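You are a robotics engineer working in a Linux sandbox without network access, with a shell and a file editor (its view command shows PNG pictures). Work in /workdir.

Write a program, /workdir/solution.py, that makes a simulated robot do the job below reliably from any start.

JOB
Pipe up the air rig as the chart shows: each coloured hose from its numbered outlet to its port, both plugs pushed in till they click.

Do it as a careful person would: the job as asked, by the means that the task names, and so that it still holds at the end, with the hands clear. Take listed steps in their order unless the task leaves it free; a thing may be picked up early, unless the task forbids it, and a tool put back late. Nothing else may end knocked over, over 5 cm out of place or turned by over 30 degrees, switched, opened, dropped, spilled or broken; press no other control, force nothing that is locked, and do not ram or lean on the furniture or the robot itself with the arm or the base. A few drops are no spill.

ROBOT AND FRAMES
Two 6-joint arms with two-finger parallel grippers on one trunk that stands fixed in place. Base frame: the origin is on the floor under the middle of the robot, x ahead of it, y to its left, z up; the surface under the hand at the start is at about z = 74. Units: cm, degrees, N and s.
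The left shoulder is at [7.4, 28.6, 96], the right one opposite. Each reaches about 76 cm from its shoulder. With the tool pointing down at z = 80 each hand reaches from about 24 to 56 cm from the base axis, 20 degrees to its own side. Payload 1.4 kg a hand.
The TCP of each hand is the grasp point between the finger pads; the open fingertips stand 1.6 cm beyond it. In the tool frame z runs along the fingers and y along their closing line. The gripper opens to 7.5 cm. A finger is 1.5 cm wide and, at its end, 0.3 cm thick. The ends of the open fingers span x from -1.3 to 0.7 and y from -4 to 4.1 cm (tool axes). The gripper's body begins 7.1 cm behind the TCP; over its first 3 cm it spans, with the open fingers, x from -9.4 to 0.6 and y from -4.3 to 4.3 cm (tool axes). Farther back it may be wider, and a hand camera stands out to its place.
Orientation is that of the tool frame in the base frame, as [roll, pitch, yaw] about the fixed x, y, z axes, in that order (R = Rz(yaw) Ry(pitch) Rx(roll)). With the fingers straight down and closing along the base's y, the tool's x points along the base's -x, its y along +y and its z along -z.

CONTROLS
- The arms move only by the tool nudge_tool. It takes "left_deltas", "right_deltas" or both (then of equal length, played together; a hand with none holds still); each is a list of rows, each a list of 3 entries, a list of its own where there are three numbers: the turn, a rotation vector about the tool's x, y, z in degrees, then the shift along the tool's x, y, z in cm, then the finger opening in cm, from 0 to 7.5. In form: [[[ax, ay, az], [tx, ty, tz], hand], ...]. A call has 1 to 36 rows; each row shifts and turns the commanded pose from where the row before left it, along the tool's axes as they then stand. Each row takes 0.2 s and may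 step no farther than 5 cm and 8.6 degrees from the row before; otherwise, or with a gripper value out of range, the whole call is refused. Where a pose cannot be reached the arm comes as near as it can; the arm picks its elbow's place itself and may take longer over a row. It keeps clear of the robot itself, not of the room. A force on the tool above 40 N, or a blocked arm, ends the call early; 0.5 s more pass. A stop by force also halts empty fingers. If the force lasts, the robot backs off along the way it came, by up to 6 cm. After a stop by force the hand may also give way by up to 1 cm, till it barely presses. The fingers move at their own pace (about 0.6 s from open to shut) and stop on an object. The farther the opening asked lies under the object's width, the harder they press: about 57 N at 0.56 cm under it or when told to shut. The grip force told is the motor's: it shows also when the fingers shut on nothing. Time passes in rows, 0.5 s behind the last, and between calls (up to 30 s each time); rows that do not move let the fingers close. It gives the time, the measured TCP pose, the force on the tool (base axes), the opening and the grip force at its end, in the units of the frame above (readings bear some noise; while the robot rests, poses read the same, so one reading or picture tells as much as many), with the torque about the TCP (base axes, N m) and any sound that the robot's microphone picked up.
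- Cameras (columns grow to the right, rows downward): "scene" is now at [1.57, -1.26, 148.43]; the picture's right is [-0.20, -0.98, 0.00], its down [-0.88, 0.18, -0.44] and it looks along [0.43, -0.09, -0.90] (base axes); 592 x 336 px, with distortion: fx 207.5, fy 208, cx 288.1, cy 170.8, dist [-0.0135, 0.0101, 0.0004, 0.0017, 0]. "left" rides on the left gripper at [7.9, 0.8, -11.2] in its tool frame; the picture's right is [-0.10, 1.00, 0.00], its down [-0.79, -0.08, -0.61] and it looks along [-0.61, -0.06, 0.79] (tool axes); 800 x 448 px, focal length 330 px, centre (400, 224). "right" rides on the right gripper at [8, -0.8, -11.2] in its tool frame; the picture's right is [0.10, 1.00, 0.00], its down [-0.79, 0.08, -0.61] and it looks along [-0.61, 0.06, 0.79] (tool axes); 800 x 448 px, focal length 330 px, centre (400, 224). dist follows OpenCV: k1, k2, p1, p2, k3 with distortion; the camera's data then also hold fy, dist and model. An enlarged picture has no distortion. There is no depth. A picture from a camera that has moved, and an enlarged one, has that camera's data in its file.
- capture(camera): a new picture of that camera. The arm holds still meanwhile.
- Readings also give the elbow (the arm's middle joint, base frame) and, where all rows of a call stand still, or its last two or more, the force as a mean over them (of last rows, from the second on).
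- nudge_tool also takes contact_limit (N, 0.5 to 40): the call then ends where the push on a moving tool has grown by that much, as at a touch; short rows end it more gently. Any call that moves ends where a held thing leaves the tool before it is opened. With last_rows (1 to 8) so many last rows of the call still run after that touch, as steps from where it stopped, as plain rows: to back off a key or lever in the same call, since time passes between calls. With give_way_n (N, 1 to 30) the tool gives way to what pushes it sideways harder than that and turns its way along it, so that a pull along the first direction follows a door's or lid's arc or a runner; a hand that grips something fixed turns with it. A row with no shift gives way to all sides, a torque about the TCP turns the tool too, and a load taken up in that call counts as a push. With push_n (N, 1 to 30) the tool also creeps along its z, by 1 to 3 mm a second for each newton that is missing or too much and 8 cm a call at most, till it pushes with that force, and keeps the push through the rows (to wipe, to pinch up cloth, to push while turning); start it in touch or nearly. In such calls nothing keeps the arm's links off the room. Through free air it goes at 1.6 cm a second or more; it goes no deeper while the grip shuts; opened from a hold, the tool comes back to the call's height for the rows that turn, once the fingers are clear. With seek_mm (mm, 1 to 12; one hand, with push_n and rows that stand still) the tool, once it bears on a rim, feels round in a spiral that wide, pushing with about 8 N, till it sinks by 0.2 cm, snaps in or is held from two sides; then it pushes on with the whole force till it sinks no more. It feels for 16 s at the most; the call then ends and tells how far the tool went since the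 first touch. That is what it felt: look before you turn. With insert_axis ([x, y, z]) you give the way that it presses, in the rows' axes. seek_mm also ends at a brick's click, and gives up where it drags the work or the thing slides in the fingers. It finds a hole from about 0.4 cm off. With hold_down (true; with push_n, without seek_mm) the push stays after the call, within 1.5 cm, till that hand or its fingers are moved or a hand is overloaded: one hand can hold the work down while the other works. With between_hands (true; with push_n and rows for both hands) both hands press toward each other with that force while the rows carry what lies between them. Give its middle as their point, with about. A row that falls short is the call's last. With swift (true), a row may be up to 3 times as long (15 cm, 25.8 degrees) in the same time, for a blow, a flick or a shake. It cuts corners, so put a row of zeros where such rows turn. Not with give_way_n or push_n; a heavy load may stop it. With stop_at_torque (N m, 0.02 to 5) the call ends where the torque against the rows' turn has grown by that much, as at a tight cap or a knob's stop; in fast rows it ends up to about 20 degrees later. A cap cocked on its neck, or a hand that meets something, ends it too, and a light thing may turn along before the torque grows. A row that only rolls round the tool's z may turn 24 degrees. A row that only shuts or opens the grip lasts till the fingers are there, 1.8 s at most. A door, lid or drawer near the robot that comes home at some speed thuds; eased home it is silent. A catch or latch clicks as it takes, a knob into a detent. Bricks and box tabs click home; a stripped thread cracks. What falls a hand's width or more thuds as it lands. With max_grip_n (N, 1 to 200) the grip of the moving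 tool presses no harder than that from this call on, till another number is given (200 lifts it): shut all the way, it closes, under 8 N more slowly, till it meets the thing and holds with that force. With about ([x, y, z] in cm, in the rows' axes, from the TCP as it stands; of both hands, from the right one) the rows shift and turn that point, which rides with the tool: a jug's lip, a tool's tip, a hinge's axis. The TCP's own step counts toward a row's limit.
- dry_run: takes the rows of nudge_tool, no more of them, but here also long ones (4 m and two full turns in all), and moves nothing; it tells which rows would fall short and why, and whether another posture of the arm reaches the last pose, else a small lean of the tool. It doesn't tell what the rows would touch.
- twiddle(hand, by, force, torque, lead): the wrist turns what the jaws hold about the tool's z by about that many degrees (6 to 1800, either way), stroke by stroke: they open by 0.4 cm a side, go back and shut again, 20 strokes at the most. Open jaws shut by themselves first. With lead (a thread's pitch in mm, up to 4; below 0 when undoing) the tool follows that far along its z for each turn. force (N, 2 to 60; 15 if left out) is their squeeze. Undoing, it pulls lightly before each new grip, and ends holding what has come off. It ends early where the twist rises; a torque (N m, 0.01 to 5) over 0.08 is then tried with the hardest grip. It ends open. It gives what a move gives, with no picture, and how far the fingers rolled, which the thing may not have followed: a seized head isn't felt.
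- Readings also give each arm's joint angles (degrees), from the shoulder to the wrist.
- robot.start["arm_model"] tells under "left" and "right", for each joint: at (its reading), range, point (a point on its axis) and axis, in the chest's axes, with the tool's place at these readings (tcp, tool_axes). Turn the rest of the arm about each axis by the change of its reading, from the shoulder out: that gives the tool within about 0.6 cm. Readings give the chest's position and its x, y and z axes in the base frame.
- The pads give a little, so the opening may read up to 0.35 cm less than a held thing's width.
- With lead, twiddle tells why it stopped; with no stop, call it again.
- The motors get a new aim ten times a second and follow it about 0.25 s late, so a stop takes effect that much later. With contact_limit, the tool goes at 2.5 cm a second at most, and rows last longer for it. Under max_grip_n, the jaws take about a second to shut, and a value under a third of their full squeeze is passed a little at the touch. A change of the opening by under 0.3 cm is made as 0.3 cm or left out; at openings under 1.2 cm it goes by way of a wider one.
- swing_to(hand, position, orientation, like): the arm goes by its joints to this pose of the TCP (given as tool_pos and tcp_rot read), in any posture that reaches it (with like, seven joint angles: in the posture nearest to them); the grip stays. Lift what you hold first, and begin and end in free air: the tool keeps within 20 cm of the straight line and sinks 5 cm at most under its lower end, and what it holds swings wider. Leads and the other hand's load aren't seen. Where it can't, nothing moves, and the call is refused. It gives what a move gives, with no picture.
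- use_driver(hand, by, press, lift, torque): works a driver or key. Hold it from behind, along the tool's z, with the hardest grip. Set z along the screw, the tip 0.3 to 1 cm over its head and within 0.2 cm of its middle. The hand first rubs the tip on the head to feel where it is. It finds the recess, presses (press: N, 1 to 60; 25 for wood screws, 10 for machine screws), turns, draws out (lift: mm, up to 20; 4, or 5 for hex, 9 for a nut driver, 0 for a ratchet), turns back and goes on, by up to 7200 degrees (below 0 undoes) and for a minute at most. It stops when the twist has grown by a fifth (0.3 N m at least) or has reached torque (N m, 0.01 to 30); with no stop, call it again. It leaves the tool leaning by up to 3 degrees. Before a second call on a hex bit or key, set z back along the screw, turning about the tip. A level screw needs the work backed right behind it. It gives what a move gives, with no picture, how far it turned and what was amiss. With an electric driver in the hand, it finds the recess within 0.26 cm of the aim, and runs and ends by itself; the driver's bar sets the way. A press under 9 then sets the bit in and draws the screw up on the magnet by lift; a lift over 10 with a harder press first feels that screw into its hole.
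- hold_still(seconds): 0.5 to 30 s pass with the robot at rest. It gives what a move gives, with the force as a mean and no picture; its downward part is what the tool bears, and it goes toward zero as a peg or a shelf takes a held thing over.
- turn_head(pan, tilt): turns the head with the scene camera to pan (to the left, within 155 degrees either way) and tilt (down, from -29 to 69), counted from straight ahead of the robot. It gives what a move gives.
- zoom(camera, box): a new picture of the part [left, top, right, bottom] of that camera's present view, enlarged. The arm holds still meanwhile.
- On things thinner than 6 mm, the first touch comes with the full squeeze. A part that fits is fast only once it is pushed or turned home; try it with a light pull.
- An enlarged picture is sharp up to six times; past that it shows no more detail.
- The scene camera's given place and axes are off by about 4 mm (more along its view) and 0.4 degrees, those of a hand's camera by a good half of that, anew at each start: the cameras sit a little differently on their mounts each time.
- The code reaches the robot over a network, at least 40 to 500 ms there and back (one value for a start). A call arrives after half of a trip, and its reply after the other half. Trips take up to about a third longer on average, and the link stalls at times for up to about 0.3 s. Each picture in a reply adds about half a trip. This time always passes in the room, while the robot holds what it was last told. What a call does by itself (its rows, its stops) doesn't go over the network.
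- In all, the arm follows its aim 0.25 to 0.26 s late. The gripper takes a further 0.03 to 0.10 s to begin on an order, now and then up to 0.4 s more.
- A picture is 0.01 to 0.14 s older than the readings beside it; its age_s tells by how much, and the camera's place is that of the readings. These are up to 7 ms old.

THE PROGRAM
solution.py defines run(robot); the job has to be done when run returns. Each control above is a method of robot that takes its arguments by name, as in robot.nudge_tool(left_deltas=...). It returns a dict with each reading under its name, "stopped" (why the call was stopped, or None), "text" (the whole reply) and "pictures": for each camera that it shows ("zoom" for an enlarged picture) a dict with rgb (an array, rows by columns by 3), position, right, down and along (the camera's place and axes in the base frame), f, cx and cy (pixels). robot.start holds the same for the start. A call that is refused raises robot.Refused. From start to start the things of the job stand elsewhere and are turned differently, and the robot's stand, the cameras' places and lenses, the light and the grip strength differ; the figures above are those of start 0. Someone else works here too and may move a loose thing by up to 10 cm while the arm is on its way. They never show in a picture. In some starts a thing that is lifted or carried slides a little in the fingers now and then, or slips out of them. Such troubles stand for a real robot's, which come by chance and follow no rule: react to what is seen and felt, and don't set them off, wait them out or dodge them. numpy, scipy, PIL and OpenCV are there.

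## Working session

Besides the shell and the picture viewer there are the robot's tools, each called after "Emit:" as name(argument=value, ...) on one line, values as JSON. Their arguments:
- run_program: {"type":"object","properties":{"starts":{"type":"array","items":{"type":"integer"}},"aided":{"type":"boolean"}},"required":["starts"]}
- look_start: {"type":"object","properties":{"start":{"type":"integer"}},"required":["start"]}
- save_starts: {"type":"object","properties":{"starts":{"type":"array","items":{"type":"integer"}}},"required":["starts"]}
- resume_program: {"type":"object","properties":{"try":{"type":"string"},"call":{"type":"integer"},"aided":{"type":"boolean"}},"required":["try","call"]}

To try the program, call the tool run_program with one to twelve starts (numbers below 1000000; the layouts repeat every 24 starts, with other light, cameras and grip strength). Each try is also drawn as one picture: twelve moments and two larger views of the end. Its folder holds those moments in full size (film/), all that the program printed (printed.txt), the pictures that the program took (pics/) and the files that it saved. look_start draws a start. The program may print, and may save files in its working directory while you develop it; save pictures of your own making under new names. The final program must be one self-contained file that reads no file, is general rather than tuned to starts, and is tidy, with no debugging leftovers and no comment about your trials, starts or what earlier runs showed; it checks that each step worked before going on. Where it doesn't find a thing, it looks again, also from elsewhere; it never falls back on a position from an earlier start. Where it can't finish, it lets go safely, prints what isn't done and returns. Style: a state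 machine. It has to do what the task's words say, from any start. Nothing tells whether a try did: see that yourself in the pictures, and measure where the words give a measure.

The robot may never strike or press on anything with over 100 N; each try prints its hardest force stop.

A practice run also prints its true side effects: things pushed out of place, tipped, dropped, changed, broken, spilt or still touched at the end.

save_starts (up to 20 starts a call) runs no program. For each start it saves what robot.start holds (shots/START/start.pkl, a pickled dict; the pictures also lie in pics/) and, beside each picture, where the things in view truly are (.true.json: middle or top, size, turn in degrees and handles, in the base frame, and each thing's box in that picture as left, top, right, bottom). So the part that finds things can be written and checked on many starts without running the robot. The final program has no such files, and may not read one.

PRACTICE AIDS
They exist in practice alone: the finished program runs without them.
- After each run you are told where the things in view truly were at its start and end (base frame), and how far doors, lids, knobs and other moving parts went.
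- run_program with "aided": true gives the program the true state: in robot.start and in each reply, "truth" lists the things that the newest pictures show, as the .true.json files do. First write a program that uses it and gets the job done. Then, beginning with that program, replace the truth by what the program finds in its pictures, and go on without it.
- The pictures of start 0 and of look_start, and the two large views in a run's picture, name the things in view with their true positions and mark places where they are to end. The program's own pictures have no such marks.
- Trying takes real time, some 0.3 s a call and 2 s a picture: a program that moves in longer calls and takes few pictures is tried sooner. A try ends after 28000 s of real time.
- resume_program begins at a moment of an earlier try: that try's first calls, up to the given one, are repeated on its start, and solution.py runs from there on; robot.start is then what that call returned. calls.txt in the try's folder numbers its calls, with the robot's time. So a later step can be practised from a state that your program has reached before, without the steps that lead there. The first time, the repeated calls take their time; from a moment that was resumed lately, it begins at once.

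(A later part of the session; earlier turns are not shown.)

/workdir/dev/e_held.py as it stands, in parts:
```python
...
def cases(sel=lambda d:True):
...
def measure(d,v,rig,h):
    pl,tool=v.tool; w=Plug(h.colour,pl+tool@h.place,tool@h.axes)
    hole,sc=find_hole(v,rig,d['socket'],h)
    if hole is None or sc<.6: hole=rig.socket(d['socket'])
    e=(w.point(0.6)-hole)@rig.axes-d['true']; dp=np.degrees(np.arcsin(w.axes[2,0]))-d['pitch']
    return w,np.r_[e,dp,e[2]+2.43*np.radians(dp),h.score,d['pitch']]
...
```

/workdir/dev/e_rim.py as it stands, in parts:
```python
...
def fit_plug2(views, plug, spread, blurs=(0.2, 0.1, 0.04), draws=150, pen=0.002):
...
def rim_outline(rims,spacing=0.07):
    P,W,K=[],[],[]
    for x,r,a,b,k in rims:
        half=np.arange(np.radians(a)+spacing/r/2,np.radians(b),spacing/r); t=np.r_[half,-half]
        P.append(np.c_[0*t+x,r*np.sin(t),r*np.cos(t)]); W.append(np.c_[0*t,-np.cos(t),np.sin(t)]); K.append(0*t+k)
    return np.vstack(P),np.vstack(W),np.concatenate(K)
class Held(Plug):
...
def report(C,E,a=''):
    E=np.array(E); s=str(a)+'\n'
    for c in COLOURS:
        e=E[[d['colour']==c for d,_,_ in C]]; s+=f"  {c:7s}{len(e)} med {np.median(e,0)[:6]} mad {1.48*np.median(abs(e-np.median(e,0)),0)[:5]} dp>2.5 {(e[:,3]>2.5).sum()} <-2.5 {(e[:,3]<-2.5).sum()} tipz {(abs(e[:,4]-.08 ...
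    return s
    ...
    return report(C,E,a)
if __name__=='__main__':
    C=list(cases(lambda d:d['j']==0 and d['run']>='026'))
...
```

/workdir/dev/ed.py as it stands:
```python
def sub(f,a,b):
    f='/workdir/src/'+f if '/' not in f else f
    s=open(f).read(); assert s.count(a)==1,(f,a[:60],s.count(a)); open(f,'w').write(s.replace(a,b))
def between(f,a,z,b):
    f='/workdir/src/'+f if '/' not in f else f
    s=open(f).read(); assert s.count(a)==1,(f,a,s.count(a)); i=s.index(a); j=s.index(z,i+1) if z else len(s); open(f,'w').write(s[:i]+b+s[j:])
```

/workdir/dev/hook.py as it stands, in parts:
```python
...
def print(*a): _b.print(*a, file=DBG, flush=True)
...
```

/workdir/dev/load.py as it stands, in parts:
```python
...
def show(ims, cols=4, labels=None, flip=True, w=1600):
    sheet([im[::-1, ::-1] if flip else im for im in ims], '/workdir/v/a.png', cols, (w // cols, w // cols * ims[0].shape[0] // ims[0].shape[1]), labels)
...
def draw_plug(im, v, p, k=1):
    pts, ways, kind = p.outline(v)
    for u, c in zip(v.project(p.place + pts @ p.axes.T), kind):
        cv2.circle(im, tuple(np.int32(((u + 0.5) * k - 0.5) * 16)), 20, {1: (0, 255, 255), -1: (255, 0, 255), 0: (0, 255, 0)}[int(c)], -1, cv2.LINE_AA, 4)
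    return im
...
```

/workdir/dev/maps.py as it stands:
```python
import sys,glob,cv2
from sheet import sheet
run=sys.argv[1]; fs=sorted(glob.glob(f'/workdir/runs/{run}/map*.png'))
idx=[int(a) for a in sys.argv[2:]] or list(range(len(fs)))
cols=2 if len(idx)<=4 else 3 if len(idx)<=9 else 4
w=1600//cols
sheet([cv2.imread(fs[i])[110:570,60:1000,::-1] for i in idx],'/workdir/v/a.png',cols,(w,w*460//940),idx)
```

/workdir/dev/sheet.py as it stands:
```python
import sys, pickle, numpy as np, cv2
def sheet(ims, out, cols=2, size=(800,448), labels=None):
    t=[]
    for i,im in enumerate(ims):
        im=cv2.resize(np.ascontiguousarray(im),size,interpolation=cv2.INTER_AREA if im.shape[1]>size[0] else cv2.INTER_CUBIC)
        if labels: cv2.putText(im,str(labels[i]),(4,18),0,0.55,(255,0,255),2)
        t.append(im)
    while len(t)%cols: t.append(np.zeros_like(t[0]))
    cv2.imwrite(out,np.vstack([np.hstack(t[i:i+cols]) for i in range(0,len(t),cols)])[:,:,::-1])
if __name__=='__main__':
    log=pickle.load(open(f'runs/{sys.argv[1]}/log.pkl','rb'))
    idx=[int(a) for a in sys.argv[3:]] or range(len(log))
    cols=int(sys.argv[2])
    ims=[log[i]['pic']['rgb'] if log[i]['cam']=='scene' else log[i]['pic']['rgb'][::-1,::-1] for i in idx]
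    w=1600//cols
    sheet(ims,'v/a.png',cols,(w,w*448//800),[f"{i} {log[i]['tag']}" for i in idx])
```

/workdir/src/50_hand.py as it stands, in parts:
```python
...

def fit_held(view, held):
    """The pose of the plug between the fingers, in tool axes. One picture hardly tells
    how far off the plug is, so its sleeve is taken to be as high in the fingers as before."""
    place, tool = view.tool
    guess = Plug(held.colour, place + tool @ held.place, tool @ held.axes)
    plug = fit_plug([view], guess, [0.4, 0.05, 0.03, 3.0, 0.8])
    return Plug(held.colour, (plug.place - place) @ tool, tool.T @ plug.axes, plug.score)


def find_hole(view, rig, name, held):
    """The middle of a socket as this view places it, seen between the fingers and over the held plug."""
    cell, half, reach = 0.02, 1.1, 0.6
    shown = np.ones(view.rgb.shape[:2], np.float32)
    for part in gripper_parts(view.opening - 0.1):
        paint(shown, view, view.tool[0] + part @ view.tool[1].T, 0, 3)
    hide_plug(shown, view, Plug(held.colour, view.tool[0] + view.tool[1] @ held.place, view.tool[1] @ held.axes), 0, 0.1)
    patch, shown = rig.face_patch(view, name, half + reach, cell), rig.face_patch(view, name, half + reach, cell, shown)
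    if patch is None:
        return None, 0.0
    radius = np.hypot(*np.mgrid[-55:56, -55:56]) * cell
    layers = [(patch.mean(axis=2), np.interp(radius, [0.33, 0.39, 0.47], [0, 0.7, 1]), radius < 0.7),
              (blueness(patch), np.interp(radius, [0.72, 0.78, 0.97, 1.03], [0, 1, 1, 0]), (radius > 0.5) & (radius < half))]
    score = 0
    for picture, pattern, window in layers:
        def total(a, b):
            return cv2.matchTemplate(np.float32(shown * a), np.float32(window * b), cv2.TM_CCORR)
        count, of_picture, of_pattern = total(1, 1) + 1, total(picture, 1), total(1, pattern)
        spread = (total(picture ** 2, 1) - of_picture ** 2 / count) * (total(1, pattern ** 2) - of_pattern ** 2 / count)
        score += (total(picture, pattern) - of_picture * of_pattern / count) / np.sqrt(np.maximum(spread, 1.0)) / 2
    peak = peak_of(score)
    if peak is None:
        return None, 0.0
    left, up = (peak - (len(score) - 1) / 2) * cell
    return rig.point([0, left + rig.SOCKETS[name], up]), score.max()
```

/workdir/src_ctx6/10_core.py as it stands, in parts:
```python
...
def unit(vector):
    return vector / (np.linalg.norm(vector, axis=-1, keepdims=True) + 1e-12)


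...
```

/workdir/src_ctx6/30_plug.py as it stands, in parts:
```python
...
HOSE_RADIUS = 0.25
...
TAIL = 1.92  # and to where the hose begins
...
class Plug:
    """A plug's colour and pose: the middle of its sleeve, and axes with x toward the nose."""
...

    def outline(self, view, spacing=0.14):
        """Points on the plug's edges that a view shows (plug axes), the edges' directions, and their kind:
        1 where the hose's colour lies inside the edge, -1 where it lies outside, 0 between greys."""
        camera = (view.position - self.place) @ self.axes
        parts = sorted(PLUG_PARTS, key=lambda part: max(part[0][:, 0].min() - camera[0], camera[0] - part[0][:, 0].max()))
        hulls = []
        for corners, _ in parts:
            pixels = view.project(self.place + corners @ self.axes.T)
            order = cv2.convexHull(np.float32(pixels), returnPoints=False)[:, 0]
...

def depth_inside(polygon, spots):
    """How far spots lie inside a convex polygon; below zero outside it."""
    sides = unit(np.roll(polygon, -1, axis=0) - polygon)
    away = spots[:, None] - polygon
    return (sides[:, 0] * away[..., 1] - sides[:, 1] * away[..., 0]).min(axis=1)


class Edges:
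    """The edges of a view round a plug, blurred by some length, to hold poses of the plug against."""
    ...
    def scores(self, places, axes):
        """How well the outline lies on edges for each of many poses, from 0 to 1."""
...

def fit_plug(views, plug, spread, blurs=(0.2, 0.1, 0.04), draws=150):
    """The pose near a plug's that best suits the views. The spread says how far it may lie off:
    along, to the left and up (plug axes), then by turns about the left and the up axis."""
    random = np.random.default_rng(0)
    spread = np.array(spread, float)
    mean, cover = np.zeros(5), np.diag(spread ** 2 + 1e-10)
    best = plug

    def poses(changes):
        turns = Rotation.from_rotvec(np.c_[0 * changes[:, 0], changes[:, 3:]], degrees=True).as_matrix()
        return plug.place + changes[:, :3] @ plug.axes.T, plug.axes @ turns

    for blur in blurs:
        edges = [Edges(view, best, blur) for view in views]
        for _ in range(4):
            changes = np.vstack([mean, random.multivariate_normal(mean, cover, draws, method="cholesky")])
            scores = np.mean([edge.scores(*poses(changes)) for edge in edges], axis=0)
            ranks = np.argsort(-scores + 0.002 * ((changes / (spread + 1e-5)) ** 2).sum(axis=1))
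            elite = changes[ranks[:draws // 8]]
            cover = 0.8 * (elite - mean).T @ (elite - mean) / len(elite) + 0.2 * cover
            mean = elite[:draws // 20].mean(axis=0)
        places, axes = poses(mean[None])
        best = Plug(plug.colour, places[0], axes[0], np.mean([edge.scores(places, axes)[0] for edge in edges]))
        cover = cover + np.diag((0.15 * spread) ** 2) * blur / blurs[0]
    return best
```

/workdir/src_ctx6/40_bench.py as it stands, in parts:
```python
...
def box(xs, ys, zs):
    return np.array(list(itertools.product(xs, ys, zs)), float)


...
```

```bash
cd /workdir/dev && cat > e_rim2.py <<'E'
from e_rim import *
def gfit(view,held,pen=0.01,b0=0.04,blurs=(0.04,0.025),spread=[.2,.05,.12,1.0,.8]):
    place, tool = view.tool
    guess = Held(held.colour, place + tool @ held.place, tool @ held.axes)
    sight=unit(guess.place-view.position); across=np.cross(sight,guess.axes[:,1])
    tr=box(np.arange(-.8,1.3,.5),np.arange(-.6,.6,.03),np.arange(-15,20,1.0))
    places=guess.place+tr[:,:1]*sight+tr[:,1:2]*across
    axes=guess.axes@Rotation.from_euler('y',tr[:,2:],degrees=True).as_matrix()
    sc=Edges(view,guess,b0).scores(places,axes)-pen*((tr/[1,.4,10])**2).sum(axis=1)
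    plug = fit_plug2([view], Held(held.colour,places[sc.argmax()],axes[sc.argmax()]), spread,blurs,150)
    return Plug(held.colour, (plug.place - place) @ tool, tool.T @ plug.axes, plug.score)
def one(a):
    E=[]
    for d,v,rig in C:
        h=gfit(v,Plug(d['colour'],d['p'],d['A']),*a); E.append(measure(d,v,rig,h)[1]); v.smooth=None
    s=report(C,E,a)
    for (d,_,_),e in zip(C,E):
        if abs(e[3])>2.5 or abs(e[4]-.08)>.25 or abs(e[0])>.45: s+=f"    {d['run']}:{d['k']}:{d['j']} {d['colour']} {e}\n"
    return s
if __name__=='__main__':
    C=list(cases(lambda d:d['run']>='026'))
    for s in mp.Pool(2).map(one,[(0.01,0.04),(0.01,0.025)]): print(s)
E
time OMP_NUM_THREADS=1 python e_rim2.py
```

```text
(0.01, 0.04)
  blue   118 med [-0.09 -0.01  0.14 -0.11  0.13  0.47] mad [0.18 0.04 0.08 0.67 0.07] dp>2.5 9 <-2.5 1 tipz 10
  red    67 med [-0.05 -0.02  0.12 -0.2   0.11  0.45] mad [0.15 0.04 0.07 0.56 0.06] dp>2.5 0 <-2.5 0 tipz 0
  yellow 109 med [-0.03 -0.02  0.11 -0.46  0.09  0.48] mad [0.14 0.03 0.08 0.81 0.07] dp>2.5 2 <-2.5 2 tipz 6
  black  82 med [ 0.07 -0.01  0.05 -0.08  0.05  0.46] mad [0.14 0.04 0.07 0.48 0.05] dp>2.5 0 <-2.5 3 tipz 5
  green  62 med [-0.06 -0.01  0.13 -0.6   0.11  0.39] mad [0.15 0.04 0.07 0.51 0.06] dp>2.5 0 <-2.5 0 tipz 1
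    026_start5:12:0 yellow [ 1.13  0.01 -0.32  1.09 -0.27  0.4  -2.  ]
    027_start1:8:0 yellow [  2.21   0.03   0.04  28.12   1.24   0.27 -15.  ]
    027_start1:9:0 yellow [  1.3   -0.14  -0.54  -0.74  -0.57   0.34 -15.  ]
    027_start1:11:0 yellow [ 1.3   0.02 -0.42  1.81 -0.34  0.28 -2.  ]
    027_start11:10:0 yellow [-0.31 -0.05  0.21 -2.76  0.09  0.41  1.  ]
    027_start11:11:3 yellow [-0.71 -0.11  0.49  7.51  0.81  0.46 -2.  ]
    027_start9:2:6 blue [-0.14 -0.08  0.19  2.62  0.3   0.43 -4.  ]
    029_start10:15:0 yellow [ 1.58  0.07 -0.49  2.16 -0.4   0.37 -6.  ]
    029_start16:9:0 black [  0.95  -0.04  -0.24   0.98  -0.2    0.43 -12.  ]
    029_start16:9:3 black [-0.33 -0.03 -0.13 -9.01 -0.52  0.4  -3.  ]
    029_start16:9:4 black [ 0.89 -0.07 -0.21  0.75 -0.18  0.45 -5.  ]
    029_start16:9:5 black [-0.92  0.08  0.21 -0.59  0.19  0.37 -4.  ]
    029_start16:9:6 black [ -0.91   0.05   0.   -10.03  -0.42   0.41  -1.  ]
    029_start2:10:3 black [ -0.66   0.08  -0.17 -13.5   -0.74   0.44   0.  ]
    029_start9:3:3 blue [-0.72 -0.    0.72 13.16  1.28  0.49 -1.  ]
    029_start9:15:1 green [ 0.88  0.03 -0.24  0.78 -0.21  0.34  0.  ]
    030_start17:13:0 yellow [ 0.64  0.04 -0.17  0.21 -0.16  0.4   2.  ]
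    030_start21:5:4 blue [-0.28  0.01  0.38  5.32  0.6   0.38 -5.  ]
    030_start22:7:0 blue [ 1.38  0.55 -0.04 -8.95 -0.42  0.29 -5.  ]
    030_start22:7:1 blue [-0.47  0.81  0.38  3.36  0.53  0.38 -2.  ]
    030_start22:7:2 blue [-0.3   0.86  0.35  3.82  0.51  0.35 -5.  ]
    030_start22:7:3 blue [-0.27  0.82  0.25  4.07  0.42  0.35 -7.  ]
    030_start22:7:4 blue [-0.52  0.87  0.46  3.01  0.59  0.35 -7.  ]
    030_start22:7:5 blue [-0.49  0.94  0.43  4.03  0.6   0.34 -9.  ]
    030_start22:7:6 blue [-0.56  1.05  0.6   3.67  0.75  0.34 -9.  ]
    030_start22:8:0 blue [ 0.84  0.32  0.74 -2.21  0.65  0.18 -6.  ]
    030_start23:12:1 yellow [-0.25 -0.05  0.3  -3.17  0.17  0.44  0.  ]

(0.01, 0.025)
  blue   118 med [-0.09 -0.01  0.14 -0.06  0.12  0.47] mad [0.18 0.04 0.09 0.68 0.08] dp>2.5 8 <-2.5 1 tipz 9
  red    67 med [-0.08 -0.02  0.12 -0.21  0.1   0.45] mad [0.16 0.04 0.07 0.6  0.06] dp>2.5 0 <-2.5 0 tipz 0
  yellow 109 med [ 0.   -0.02  0.1  -0.37  0.07  0.48] mad [0.21 0.03 0.09 0.84 0.07] dp>2.5 2 <-2.5 1 tipz 6
  black  82 med [ 0.07 -0.01  0.05 -0.12  0.06  0.46] mad [0.15 0.04 0.07 0.5  0.06] dp>2.5 0 <-2.5 3 tipz 5
  green  62 med [-0.1  -0.02  0.15 -0.58  0.12  0.39] mad [0.12 0.04 0.07 0.48 0.05] dp>2.5 0 <-2.5 0 tipz 0
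    026_start5:10:2 yellow [ 1.46 -0.08 -0.35  1.46 -0.29  0.45 -1.  ]
    026_start5:12:0 yellow [ 1.13  0.01 -0.32  1.09 -0.27  0.4  -2.  ]
    027_start1:8:0 yellow [  2.56   0.04  -0.1   28.91   1.13   0.27 -15.  ]
    027_start1:9:0 yellow [  1.3   -0.14  -0.54  -0.74  -0.57   0.34 -15.  ]
    027_start1:10:0 yellow [ 0.57  0.02 -0.12  1.91 -0.04  0.39  1.  ]
    027_start1:11:0 yellow [ 1.9   0.08 -0.66  3.09 -0.53  0.28 -2.  ]
    027_start4:11:1 yellow [ 0.46 -0.02 -0.06 -0.78 -0.09  0.45 -1.  ]
    027_start9:2:6 blue [-0.14 -0.08  0.19  2.61  0.3   0.43 -4.  ]
    029_start16:9:0 black [  2.3   -0.1   -0.74   1.49  -0.68   0.36 -12.  ]
    029_start16:9:3 black [-0.33 -0.03 -0.13 -9.01 -0.52  0.4  -3.  ]
    029_start16:9:4 black [ 0.87 -0.06 -0.21  0.61 -0.19  0.45 -5.  ]
    029_start16:9:5 black [-0.9   0.08  0.2  -0.39  0.19  0.37 -4.  ]
    029_start16:9:6 black [-0.6   0.01 -0.06 -9.74 -0.47  0.4  -1.  ]
    029_start2:10:3 black [  0.76   0.16  -0.54 -13.66  -1.12   0.42   0.  ]
    029_start6:11:0 yellow [ 1.02  0.06 -0.34  1.48 -0.27  0.33  3.  ]
    030_start18:10:1 black [-0.65 -0.02  0.39 -1.73  0.31  0.41 -3.  ]
    030_start21:5:4 blue [-0.02 -0.01  0.28  5.54  0.51  0.37 -5.  ]
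    030_start21:8:1 blue [ 0.45 -0.08 -0.    0.63  0.02  0.43 -3.  ]
    030_start22:7:0 blue [ 1.36  0.55 -0.03 -8.99 -0.41  0.29 -5.  ]
    030_start22:7:1 blue [-0.47  0.81  0.38  3.37  0.53  0.38 -2.  ]
    030_start22:7:2 blue [-0.31  0.86  0.36  3.81  0.52  0.35 -5.  ]
    030_start22:7:3 blue [-0.27  0.82  0.25  4.07  0.42  0.35 -7.  ]
    030_start22:7:4 blue [-0.29  0.84  0.33  3.87  0.49  0.35 -7.  ]
    030_start22:7:5 blue [-0.49  0.91  0.43  3.71  0.59  0.34 -9.  ]
    030_start22:7:6 blue [-0.24  0.98  0.36  4.22  0.54  0.33 -9.  ]
    030_start22:8:0 blue [ 0.84  0.32  0.74 -2.21  0.65  0.18 -6.  ]
    030_start23:12:1 yellow [-0.25 -0.05  0.3  -3.17  0.17  0.44  0.  ]

real	1m18.389s
user	2m19.908s
sys	0m11.644s
```

```bash
cd /workdir/dev && cat > e_see.py <<'E'
from e_rim2 import *
want=[a.split(':') for a in sys.argv[1:]]
ims=[];labs=[]
for d,v,rig in cases(lambda d:[d['run'],str(d['k']),str(d['j'])] in want):
    h=gfit(v,Plug(d['colour'],d['p'],d['A'])); w,e=measure(d,v,rig,h); print(d['run'],d['k'],d['j'],e,'prior',d['p'],h.place,v.opening,d['t']['yaw'])
    w=Held(w.colour,w.place,w.axes)
    im=np.uint8(np.clip((v.rgb/255.)**.6*255,0,255))
    ims.append(draw_plug(im,v,w,1)[40:440,220:620]); labs.append(f"{d['run']} {d['k']} {d['j']}")
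show(ims,4,labs,w=1600)
E
OMP_NUM_THREADS=1 python e_see.py 026_start5:12:0 027_start1:8:0 027_start1:9:0 027_start1:11:0 027_start11:11:3 029_start10:15:0 029_start16:9:0 029_start2:10:3 029_start9:3:3 029_start9:15:1 030_start22:7:0 030_start22:7:3
```

```text
026_start5 12 0 [ 1.13  0.01 -0.32  1.09 -0.27  0.4  -2.  ] prior [-0.45  0.    1.33] [-0.69  0.08  1.9 ] 1.23 -91.0
027_start1 8 0 [  2.21   0.03   0.04  28.12   1.24   0.27 -15.  ] prior [-0.45  0.    1.33] [-0.49  0.05  1.65] 1.18 104.0
027_start1 9 0 [  1.3   -0.14  -0.54  -0.74  -0.57   0.34 -15.  ] prior [-0.45  0.    1.33] [ 0.64 -0.06  0.51] 1.26 95.0
027_start1 11 0 [ 1.3   0.02 -0.42  1.81 -0.34  0.28 -2.  ] prior [-0.45  0.    1.33] [ 0.15 -0.04  0.65] 1.26 90.0
027_start11 11 3 [-0.71 -0.11  0.49  7.51  0.81  0.46 -2.  ] prior [0.32 0.   0.38] [ 0.59 -0.08 -0.43] 1.2 -90.0
029_start10 15 0 [ 1.58  0.07 -0.49  2.16 -0.4   0.37 -6.  ] prior [-0.57  0.    1.42] [-0.65  0.11  2.04] 1.22 -89.0
029_start16 9 0 [  0.95  -0.04  -0.24   0.98  -0.2    0.43 -12.  ] prior [-0.58  0.    1.41] [-0.3  -0.03  1.09] 1.22 -82.0
029_start2 10 3 [ -0.66   0.08  -0.17 -13.5   -0.74   0.44   0.  ] prior [0.02 0.04 0.83] [0.65 0.06 0.44] 1.19 -88.0
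029_start9 3 3 [-0.72 -0.    0.72 13.16  1.28  0.49 -1.  ] prior [ 0.04 -0.02  1.15] [0.27 0.03 0.24] 1.16 -89.0
029_start9 15 1 [ 0.88  0.03 -0.24  0.78 -0.21  0.34  0.  ] prior [-0.31 -0.03  1.31] [-0.84  0.07  1.98] 1.16 89.0
030_start22 7 0 [ 1.38  0.55 -0.04 -8.95 -0.42  0.29 -5.  ] prior [-0.58  0.    1.41] [-0.87  0.05  2.14] 1.17 -91.0
030_start22 7 3 [-0.27  0.82  0.25  4.07  0.42  0.35 -7.  ] prior [0.3  0.06 1.57] [0.52 0.03 1.26] 1.17 -95.0
```

View /workdir/v/a.png

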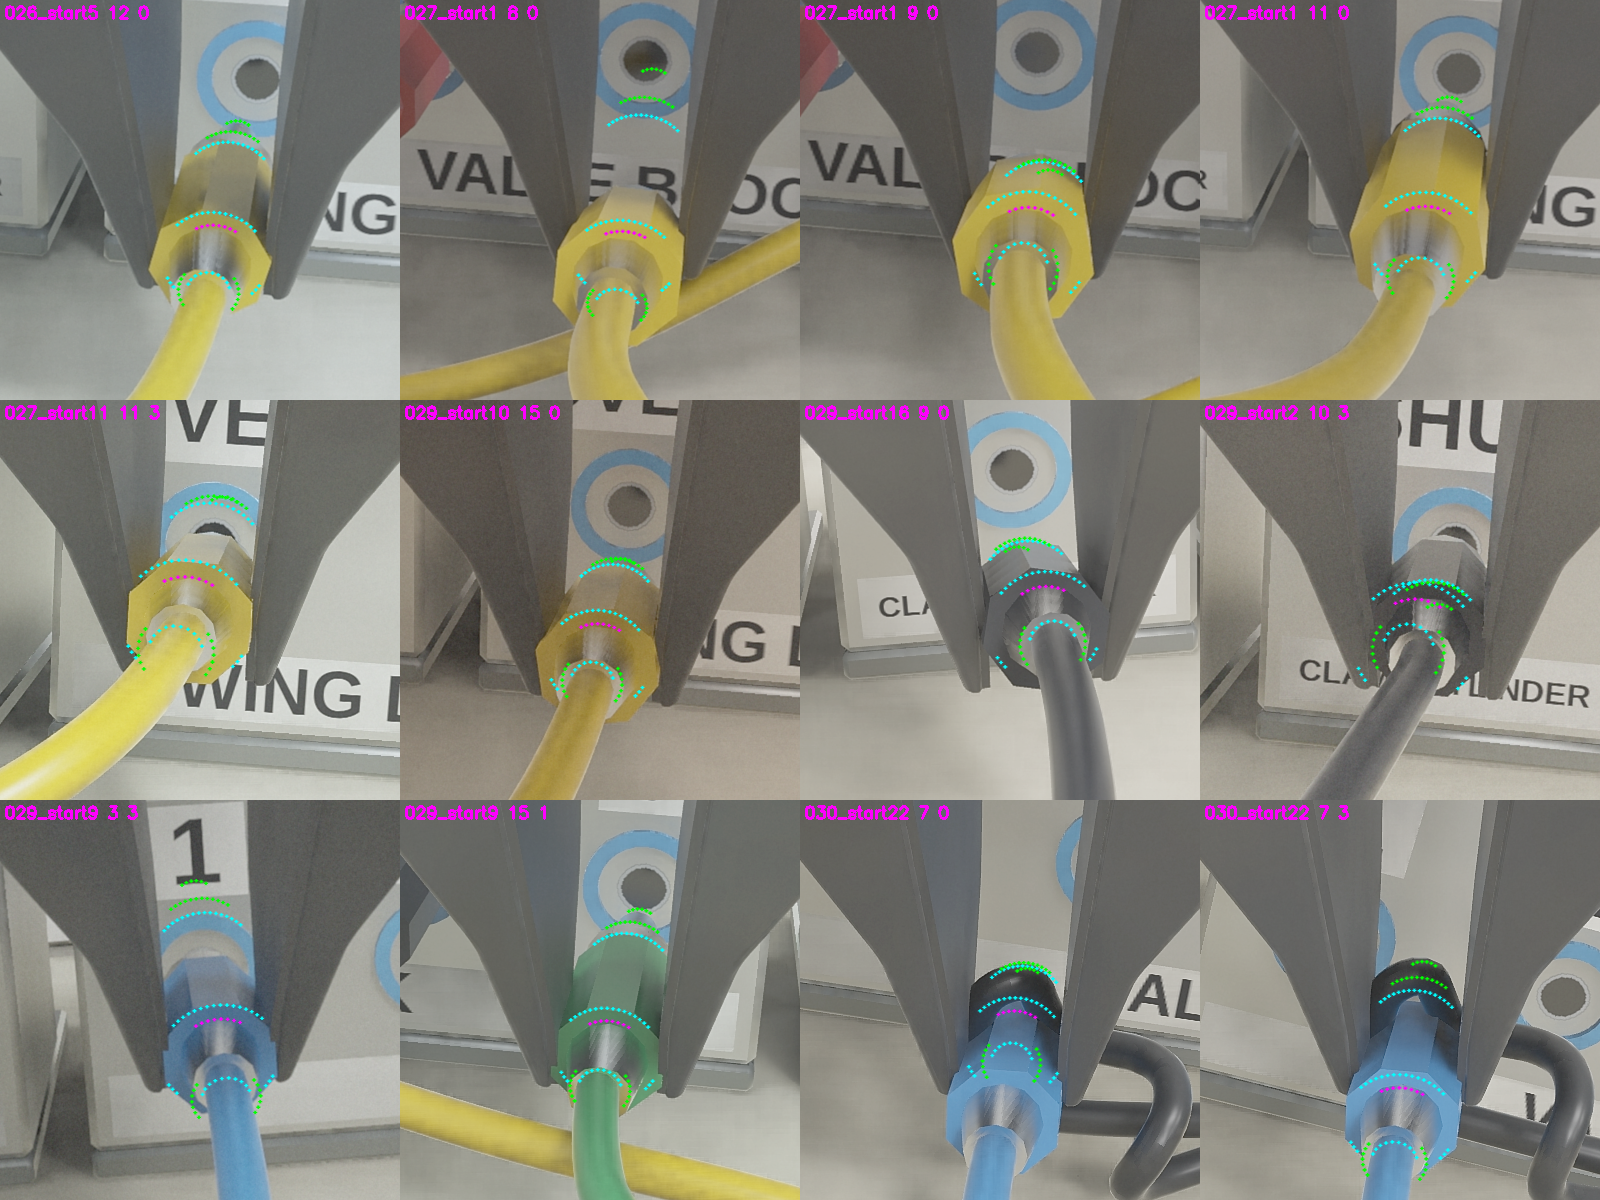

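```bash
cd /workdir/dev && cat > e_rim3.py <<'E'
from e_rim2 import *
def one(a):
    Held.O=rim_outline(a[0]); E=[]
    for d,v,rig in C:
        h=gfit(v,Plug(d['colour'],d['p'],d['A']),*a[1:]); E.append(measure(d,v,rig,h)[1]); v.smooth=None
    E=np.array(E); m=np.median(E,0); bad=(abs(E[:,3]-m[3])>2.5)|(abs(E[:,4]-m[4])>.25)|(abs(E[:,0]-m[0])>.45)
    s=f"{a}\n  med {m[:6]} mad {1.48*np.median(abs(E-m),0)[:5]} bad {bad.sum()} score5% {np.percentile(E[:,5],[1,5])}\n"
    for (d,_,_),e,b in zip(C,E,bad):
        if b and V: s+=f"    {d['run']}:{d['k']}:{d['j']} {d['colour']} {e}\n"
    return s
H=(-1.92,.25,0,80,1);F=(-1.92,.35,50,130,0);FB=(-1.13,.47,0,35,-1);S1=(-1.13,.64,0,50,1);S2=(-1.13,.64,70,150,1);S3=(1.13,.64,0,50,1);CO=(1.63,.6,0,40,0);N=(2.9,.28,0,50,0)
if __name__=='__main__':
    C=list(cases(lambda d:d['run']>='026' and not (d['run']=='030_start22' and d['k'] in (7,8))))
    V=int(sys.argv[1])
    for s in mp.Pool(2).map(one,eval(sys.argv[2])): print(s,end='')
E
time OMP_NUM_THREADS=1 python e_rim3.py 0 "[([H,F,FB,S1,S2,S3,CO,N],),([H,F,FB,S1,S2,S3,CO],),([H,F,FB,S1,S2,S3],),([H,F,FB,(-1.13,.64,0,150,1),S3,CO],),([H,(-1.92,.35,0,130,0),FB,S1,S2,S3,CO],),([H,F,FB,S1,S2,S3,CO],0.03),([H,F,FB,S1,S2,(1.13,.64,0,70,1),CO],),([H,F,(-1.13,.47,0,80,0),S1,S2,S3,CO],)]"
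```

```text
([(-1.92, 0.25, 0, 80, 1), (-1.92, 0.35, 50, 130, 0), (-1.13, 0.47, 0, 35, -1), (-1.13, 0.64, 0, 50, 1), (-1.13, 0.64, 70, 150, 1), (1.13, 0.64, 0, 50, 1), (1.63, 0.6, 0, 40, 0), (2.9, 0.28, 0, 50, 0)],)
  med [-0.02 -0.02  0.1  -0.21  0.09  0.47] mad [0.18 0.04 0.08 0.57 0.07] bad 16 score5% [0.33 0.36]
([(-1.92, 0.25, 0, 80, 1), (-1.92, 0.35, 50, 130, 0), (-1.13, 0.47, 0, 35, -1), (-1.13, 0.64, 0, 50, 1), (-1.13, 0.64, 70, 150, 1), (1.13, 0.64, 0, 50, 1), (1.63, 0.6, 0, 40, 0)],)
  med [-0.02 -0.02  0.1  -0.1   0.1   0.46] mad [0.19 0.04 0.08 0.62 0.07] bad 18 score5% [0.33 0.35]
([(-1.92, 0.25, 0, 80, 1), (-1.92, 0.35, 50, 130, 0), (-1.13, 0.47, 0, 35, -1), (-1.13, 0.64, 0, 50, 1), (-1.13, 0.64, 70, 150, 1), (1.13, 0.64, 0, 50, 1)],)
  med [-0.01 -0.02  0.11  0.02  0.1   0.46] mad [0.2  0.04 0.09 0.63 0.07] bad 27 score5% [0.31 0.34]
([(-1.92, 0.25, 0, 80, 1), (-1.92, 0.35, 50, 130, 0), (-1.13, 0.47, 0, 35, -1), (-1.13, 0.64, 0, 150, 1), (1.13, 0.64, 0, 50, 1), (1.63, 0.6, 0, 40, 0)],)
  med [-0.04 -0.02  0.11 -0.2   0.1   0.46] mad [0.21 0.04 0.09 0.74 0.07] bad 29 score5% [0.32 0.35]
([(-1.92, 0.25, 0, 80, 1), (-1.92, 0.35, 0, 130, 0), (-1.13, 0.47, 0, 35, -1), (-1.13, 0.64, 0, 50, 1), (-1.13, 0.64, 70, 150, 1), (1.13, 0.64, 0, 50, 1), (1.63, 0.6, 0, 40, 0)],)
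  med [-0.02 -0.02  0.1  -0.1   0.1   0.48] mad [0.18 0.04 0.08 0.53 0.07] bad 11 score5% [0.35 0.37]
([(-1.92, 0.25, 0, 80, 1), (-1.92, 0.35, 50, 130, 0), (-1.13, 0.47, 0, 35, -1), (-1.13, 0.64, 0, 50, 1), (-1.13, 0.64, 70, 150, 1), (1.13, 0.64, 0, 50, 1), (1.63, 0.6, 0, 40, 0)], 0.03)
  med [ 0.01 -0.02  0.1  -0.02  0.09  0.46] mad [0.16 0.04 0.08 0.59 0.07] bad 17 score5% [0.33 0.35]
([(-1.92, 0.25, 0, 80, 1), (-1.92, 0.35, 50, 130, 0), (-1.13, 0.47, 0, 35, -1), (-1.13, 0.64, 0, 50, 1), (-1.13, 0.64, 70, 150, 1), (1.13, 0.64, 0, 70, 1), (1.63, 0.6, 0, 40, 0)],)
  med [-0.   -0.02  0.1  -0.05  0.1   0.47] mad [0.19 0.04 0.08 0.61 0.07] bad 16 score5% [0.33 0.35]
([(-1.92, 0.25, 0, 80, 1), (-1.92, 0.35, 50, 130, 0), (-1.13, 0.47, 0, 80, 0), (-1.13, 0.64, 0, 50, 1), (-1.13, 0.64, 70, 150, 1), (1.13, 0.64, 0, 50, 1), (1.63, 0.6, 0, 40, 0)],)
  med [-0.02 -0.02  0.1  -0.12  0.1   0.46] mad [0.19 0.04 0.08 0.63 0.07] bad 18 score5% [0.35 0.36]
real	6m1.103s
user	10m36.874s
sys	1m2.975s
```

```bash
cd /workdir/dev && sed -i 's/np.arange(-.8,1.3,.5)/np.arange(-1.5,1.1,.5)/' e_rim2.py && time OMP_NUM_THREADS=1 python e_rim3.py 1 "[([H,(-1.92,.35,0,130,0),FB,S1,S2,S3,CO,N],0.01,.04,(.04,.03,.025),[.4,.05,.22,1.5,.8]),([H,(-1.92,.35,0,130,0),FB,S1,S2,(1.13,.64,0,65,1),CO,N],0.02,.04,(.04,.03,.025),[.4,.05,.22,1.5,.8])]"
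```

```text
([(-1.92, 0.25, 0, 80, 1), (-1.92, 0.35, 0, 130, 0), (-1.13, 0.47, 0, 35, -1), (-1.13, 0.64, 0, 50, 1), (-1.13, 0.64, 70, 150, 1), (1.13, 0.64, 0, 50, 1), (1.63, 0.6, 0, 40, 0), (2.9, 0.28, 0, 50, 0)], 0.01, 0.04, (0.04, 0.03, 0.025), [0.4, 0.05, 0.22, 1.5, 0.8])
  med [-0.04 -0.01  0.11 -0.23  0.1   0.48] mad [0.17 0.04 0.08 0.51 0.07] bad 8 score5% [0.36 0.38]
    027_start1:8:0 yellow [  1.11  -0.     0.53  19.29   1.35   0.24 -15.  ]
    027_start4:7:1 black [-0.67 -0.04  0.34 -1.35  0.29  0.4  -2.  ]
    027_start9:2:6 blue [-0.16 -0.07  0.19  2.44  0.3   0.47 -4.  ]
    029_start16:9:3 black [-1.08  0.03  0.03 -9.31 -0.36  0.4  -3.  ]
    029_start16:9:5 black [-1.4   0.14  0.32 -0.89  0.28  0.36 -4.  ]
    029_start16:9:6 black [ -1.01   0.05   0.03 -10.12  -0.4    0.38  -1.  ]
    029_start2:10:3 black [ -0.64   0.05  -0.17 -13.91  -0.76   0.39   0.  ]
    030_start21:5:4 blue [-0.31  0.02  0.35  3.88  0.51  0.41 -5.  ]
([(-1.92, 0.25, 0, 80, 1), (-1.92, 0.35, 0, 130, 0), (-1.13, 0.47, 0, 35, -1), (-1.13, 0.64, 0, 50, 1), (-1.13, 0.64, 70, 150, 1), (1.13, 0.64, 0, 65, 1), (1.63, 0.6, 0, 40, 0), (2.9, 0.28, 0, 50, 0)], 0.02, 0.04, (0.04, 0.03, 0.025), [0.4, 0.05, 0.22, 1.5, 0.8])
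  med [-0.03 -0.02  0.1  -0.21  0.1   0.48] mad [0.16 0.04 0.08 0.53 0.07] bad 4 score5% [0.36 0.38]
    027_start1:8:0 yellow [  1.12  -0.01   0.53  19.29   1.35   0.23 -15.  ]
    027_start1:9:0 yellow [  2.01  -0.12  -0.17  18.43   0.62   0.22 -15.  ]
    029_start16:9:3 black [-0.85  0.01 -0.02 -9.14 -0.41  0.36 -3.  ]
    029_start16:9:6 black [ -1.01   0.05   0.03 -10.08  -0.4    0.36  -1.  ]
real	2m5.714s
user	3m41.551s
sys	0m21.482s
```

```bash
cd /workdir/dev && python - <<'E'
from ed import *
sub('30_plug.py','''def depth_inside(polygon, spots):''','''class HeldPlug(Plug):
    """A plug between the fingers, which hide its sides. The hand's camera sees its rims from behind and above."""
    RIMS = (  # place along the axis, radius, from and to which angle on both sides of the top, and kind of edge
        (-TAIL, HOSE_RADIUS, 0, 80, 1), (-TAIL, 0.35, 0, 130, 0), (-1.13, 0.47, 0, 35, -1), (-1.13, 0.64, 0, 50, 1),
        (-1.13, 0.64, 70, 150, 1), (1.13, 0.64, 0, 65, 1), (1.63, 0.6, 0, 40, 0), (2.9, 0.28, 0, 50, 0))

    def outline(self, view, spacing=0.07):
        marks = [(along, radius, side * angle, kind) for along, radius, start, end, kind in self.RIMS for side in (-1, 1)
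                 for angle in np.arange(np.radians(start) + spacing / radius / 2, np.radians(end), spacing / radius)]
        along, radius, angle, kind = np.transpose(marks)
        left, up = np.sin(angle), np.cos(angle)
        return np.c_[along, radius * left, radius * up], np.c_[0 * along, -up, left], kind


def depth_inside(polygon, spots):''')
between('30_plug.py','def fit_plug(',None,'''def fit_plug(views, plug, spread, blurs=(0.2, 0.1, 0.04), draws=150):
    """The pose near a plug's that best suits the views. The spread says how far it may lie off, as in Plug.varied."""
    random = np.random.default_rng(0)
    spread = np.array(spread, float)
    mean, cover = np.zeros(5), np.diag(spread ** 2 + 1e-10)
    best = plug
    for blur in blurs:
        edges = [Edges(view, best, blur) for view in views]
        for _ in range(4):
            changes = np.vstack([mean, random.multivariate_normal(mean, cover, draws, method="cholesky")])
            scores = np.mean([edge.scores(*plug.varied(changes)) for edge in edges], axis=0)
            ranks = np.argsort(-scores + 0.002 * ((changes / (spread + 1e-5)) ** 2).sum(axis=1))
            elite = changes[ranks[:draws // 8]]
            cover = 0.8 * (elite - mean).T @ (elite - mean) / len(elite) + 0.2 * cover
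            mean = elite[:draws // 20].mean(axis=0)
        places, axes = plug.varied(mean[None])
        best = type(plug)(plug.colour, places[0], axes[0], np.mean([edge.scores(places, axes)[0] for edge in edges]))
        cover = cover + np.diag((0.15 * spread) ** 2) * blur / blurs[0]
    return best
''')
sub('30_plug.py','''    def outline(self, view, spacing=0.14):''','''    def varied(self, changes):
        """Places and axes near its own: shifted along, to the left and up, and turned about its left and up axes."""
        turns = Rotation.from_rotvec(np.c_[0 * changes[:, 0], changes[:, 3:]], degrees=True).as_matrix()
        return self.place + changes[:, :3] @ self.axes.T, self.axes @ turns

    def outline(self, view, spacing=0.14):''')
between('50_hand.py','def fit_held(','def find_hole','''def fit_held(view, held, doubt):
    """The pose of the plug between the fingers, in tool axes. Its height in them is known to within the doubt."""
    place, tool = view.tool
    guess = HeldPlug(held.colour, place + tool @ held.place, tool @ held.axes)
    edges, found = Edges(view, guess, 0.04), []
    for up in doubt * np.arange(-1, 4):
        changes = np.array(list(itertools.product(np.arange(-1.6, 1.2, 0.05), [0], [up], range(-15, 20), [0])))
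        places, axes = guess.varied(changes)
        scores = edges.scores(places, axes) - 0.02 * ((changes / [1.0, 1, 0.5, 10, 1]) ** 2).sum(axis=1)
        found.append(HeldPlug(held.colour, places[scores.argmax()], axes[scores.argmax()], scores.max()))
    plug = fit_plug([view], max(found, key=lambda plug: plug.score), [0.4, 0.05, doubt, 1.5, 0.8], (0.04, 0.03, 0.025))
    return Plug(held.colour, (plug.place - place) @ tool, tool.T @ plug.axes, plug.score)


''')
E
cat > e_fin.py <<'E'
from e_held import *
import multiprocessing as mp
def one(i):
    d,v,rig=C[i]; h=fit_held(v,Plug(d['colour'],d['p'],d['A']),DOUBT); e=measure(d,v,rig,h)[1]; v.smooth=None; return e
DOUBT=float(sys.argv[1])
C=list(cases(lambda d:d['run']>=sys.argv[2] and (d['j']==0 or len(sys.argv)>3)))
E=np.array(mp.Pool(2).map(one,range(len(C)))); m=np.median(E,0); bad=(abs(E[:,3]-m[3])>2)|(abs(E[:,4]-m[4])>.22)|(abs(E[:,0]-m[0])>.4)
print(f"{len(E)} med {m[:6]} mad {1.48*np.median(abs(E-m),0)[:5]} bad {bad.sum()} score5% {np.percentile(E[:,5],[1,5])}")
for (d,_,_),e,b in zip(C,E,bad):
    if b or e[5]<.35: print(f"    {d['run']}:{d['k']}:{d['j']} {d['colour']} {e}")
E
time OMP_NUM_THREADS=1 python e_fin.py 0.22 026
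```

```text
294 med [-0.   -0.02  0.1  -0.21  0.09  0.48] mad [0.16 0.04 0.07 0.49 0.06] bad 3 score5% [0.37 0.38]
    030_start22:7:0 blue [-0.67  0.53  0.49  2.18  0.58  0.42 -5.  ]
    030_start22:8:0 blue [ 0.42  0.29  0.94 -2.69  0.83  0.17 -6.  ]
    030_start23:12:0 yellow [-0.29 -0.02  0.29 -2.24  0.2   0.46  5.  ]
real	0m49.461s
user	1m21.966s
sys	0m10.615s
```

```bash
cd /workdir && grep -v "SHOWN\|^    -> \|settled" runs/030_start20/dbg.txt | cut -c1-150 | sed -n '/^#11 /,$p'
```

```text
#11 call 511 t 996 n=4 cpu 0.5 left yellow [27.47 33.27] h288 t30 o2.1  -> (array([34., 34.]), 270)
#12 call 544 t 1061 n=4 cpu 0.0 left yellow [28.66 33.52] h77 t30 o3.0  -> 3
  held [-0.66 -0.03  1.5 ] pitch 2.0 score 0.44 hole [ 0.04 -0.03] tip [-1.63  0.08  0.15]
    poke 0 [ 0.45 -0.01  0.13] lead [-0.15  0.07]
    F 12 [1.35 0.07 0.34] [-18.2   2.3   0. ]      -> [1.05 0.08 0.15]
    F 21 [ 1.79 -0.01  0.23] [-0.9 -0.5  0.1] STOP SNAP    -> [1.59 0.03 0.12]
    F 12 [1.94 0.16 0.25] [-22.9   1.9   2.9]      -> [1.68 0.2  0.11]
The yellow plug has clicked into 3
#13 call 590 t 1152 n=3 cpu 0.9 left yellow r0.2 [32.08 30.56] h267 t30 o3.0  -> (array([33., 34.]), 270)
#14 call 623 t 1218 n=3 cpu 0.0 left yellow r0.3 [32.71 31.24] h87 t30 o3.0  -> SWING OVER
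  held [-0.77 -0.05  1.65] pitch -8.5 score 0.44 hole [0.   0.14] tip [-1.27  0.35 -0.24]
    poke 0 [0.86 0.36 0.44] lead [-0.41  0.3 ]
    F 12 [1.14 0.57 0.49] [-15.7   5.4   5.6]      -> [1.   0.57 0.41]
  held [-0.63 -0.03  1.42] pitch -8.1 score 0.43 hole [0.   0.16] tip [-1.44 -0.25 -0.48]
    poke 1 [ 0.8  -0.02  0.09] lead [-0.76 -0.01]
    F 12 [1.74 0.31 0.4 ] [-6.  -7.7 -2.3]      -> [1.52 0.21 0.12]
    F 21 [2.03 0.51 0.32] [-29.2  11.3   1.1]      -> [1.62 0.23 0.07]
    F 23 [2.14 0.61 0.33] [-33.2  12.1   2.2]      -> [1.65 0.2  0.1 ]
    F 25 [2.24 0.63 0.41] [-30.3   7.8   1.2]      -> [1.68 0.26 0.1 ]
  > withdraw 650
  > put_back 651
#15 call 673 t 1330 n=3 cpu 0.0 left yellow r0.7 [32.98 28.57] h81 t30 o1.4  -> SWING OVER
Trouble: the plug is not where it was
  > recover 677
#16 call 698 t 1375 n=3 cpu 0.2 left yellow r0.6 [32.36 23.34] h83 t15 o2.5 HOSE -> (array([31.77, 14.91]), 76)
#17 call 731 t 1438 n=3 cpu 0.0 left yellow r0.2 [32.89 21.99] h66 t30 o3.0  -> SWING OVER
  held [-0.8  -0.04  1.65] pitch -8.6 score 0.45 hole [-0.01  0.16] tip [-1.36  0.36 -0.36]
    poke 0 [1.01 0.36 0.68] lead [-0.36  0.38]
    F 12 [1.32 0.57 0.7 ] [-22.1  12.4   6.1]      -> [1.17 0.5  0.63]
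    F 21 [1.64 0.82 0.87] [-28.9  11.1   4.5]      -> [1.2  0.52 0.62]
    F 23 [1.71 0.86 0.88] [-33.9  15.1   5. ]      -> [1.22 0.54 0.6 ]
    F 25 [1.77 0.93 0.91] [-33.   10.7   4.1]      -> [1.2  0.52 0.59]
  > withdraw 754
  held [-0.82 -0.06  1.69] pitch -8.5 score 0.49 hole [-0.04  0.16] tip [-1.68  0.07  0.34]
    poke 1 [1.01 0.34 0.71] lead [-0.36  0.38]
    F 12 [1.39 0.54 0.75] [-22.6  12.5   5.6]      -> [1.25 0.5  0.65]
    F 21 [1.7  0.81 0.89] [-28.1   7.5   4.1]      -> [1.25 0.62 0.61]
    F 23 [1.77 0.95 0.82] [-33.5  12.7   4.8]      -> [1.25 0.65 0.54]
    F 25 [1.84 1.02 0.83] [-32.3   9.4   6.2]      -> [1.24 0.83 0.46]
  > withdraw 766
  > put_back 767
#18 call 789 t 1566 n=3 cpu 0.1 right yellow r0.7 [36.08 20.53] h115 t39 o2.8  -> (array([33., 20.]), 90)
Trouble: the plug is not where it was
  > recover 792
#19 call 813 t 1610 n=3 cpu 0.1 right yellow r0.9 [36.14 20.89] h116 t39 o2.9  -> (array([33., 20.]), 90)
Trouble: the plug is not where it was
  > recover 817
#20 call 838 t 1657 n=3 cpu 2.4 right yellow r0.6 [26.6  10.31] h88 t15 o2.5 HOSE -> (array([39.74,  9.19]), -57)
Trouble: the hose is not where it was
  > recover 842
#21 call 863 t 1705 n=3 cpu 0.2 right green [ 41.88 -19.43] h14 t30 o3.0  -> SWING HOME
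  held [-0.34 -0.    1.31] pitch -0.4 score 0.35 hole [ 0.09 -0.03] tip [-2.11 -0.16 -0.1 ]
    poke 0 [ 0.25 -0.05  0.18] lead [0.09 0.24]
    F 12 [ 1.03 -0.04  0.32] [-14.6  -3.3   2.1]      -> [ 0.82 -0.11  0.15]
    F 21 [ 1.87 -0.19  0.49] [-30.   -6.3   0.3]  SNAP    -> [ 1.42 -0.23  0.17]
    F 12 [ 1.65 -0.09  0.32] [-15.9  -1.2   0.7]      -> [ 1.42 -0.17  0.18]
The green plug has clicked into SWING HOME
#22 call 906 t 1790 n=2 cpu 0.0 right green [ 43.65 -25.85] h-15 t30 o3.0  -> 5
  held [-0.38  0.01  1.32] pitch -0.3 score 0.30 hole [0.18 0.04] tip [-1.9  -0.46 -0.11]
    poke 0 [ 0.12 -0.04  0.2 ] lead [0.3  0.18]
    F 12 [ 1.03 -0.19  0.45] [-2.3 10.4 -1.8]      -> [ 0.83 -0.18  0.24]
    F 21 [ 1.82 -0.45  0.41] [-30.7 -14.8   1. ]  SNAP    -> [ 1.42 -0.25  0.25]
    F 12 [ 1.6  -0.21  0.4 ] [-3.6 12.4  0.9]      -> [ 1.38 -0.22  0.25]
The green plug has clicked into 5
#23 call 949 t 1875 n=1 cpu 0.4 None
#24 call 966 t 1904 n=1 cpu 0.1 right yellow r0.9 [36.02 20.55] h115 t39 o2.8  -> (array([33., 20.]), 90)
Trouble: the plug is not where it was
  > recover 969
#25 call 990 t 1948 n=1 cpu 0.1 right yellow r0.8 [36.17 20.87] h116 t39 o2.9  -> (array([34., 20.]), 90)
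Trouble: the plug is not where it was
  > recover 994
#26 call 1015 t 1995 n=1 cpu 3.3 right yellow r1.0 [26.69 10.37] h90 t15 o2.5 HOSE -> (array([33.47, 11.84]), -25)
Trouble: the hose is not where it was
  > recover 1019
Not done: no plug has clicked into SWING OVER
```

```bash
cd /workdir/dev && python maps.py 030_start20 11 12 13 14 15 16 17 18 20 && cp ../v/a.png ../v/b.png; ls ../runs/030_start20/pics | grep png | awk -F_ '$1>=960 && $1<=1020' | tr '\n' ' '
```

```text
1001_right.png 1003_right.png 1005_right.png 1008_left.png 1010_left.png 1012_left.png 1014_left.png 1016_left.png 1018_left.png 1020_left.png 961_right.png 964_left.png 966_left.png 968_left.png 970_left.png 972_left.png 976_right.png 988_zoom.png 
```

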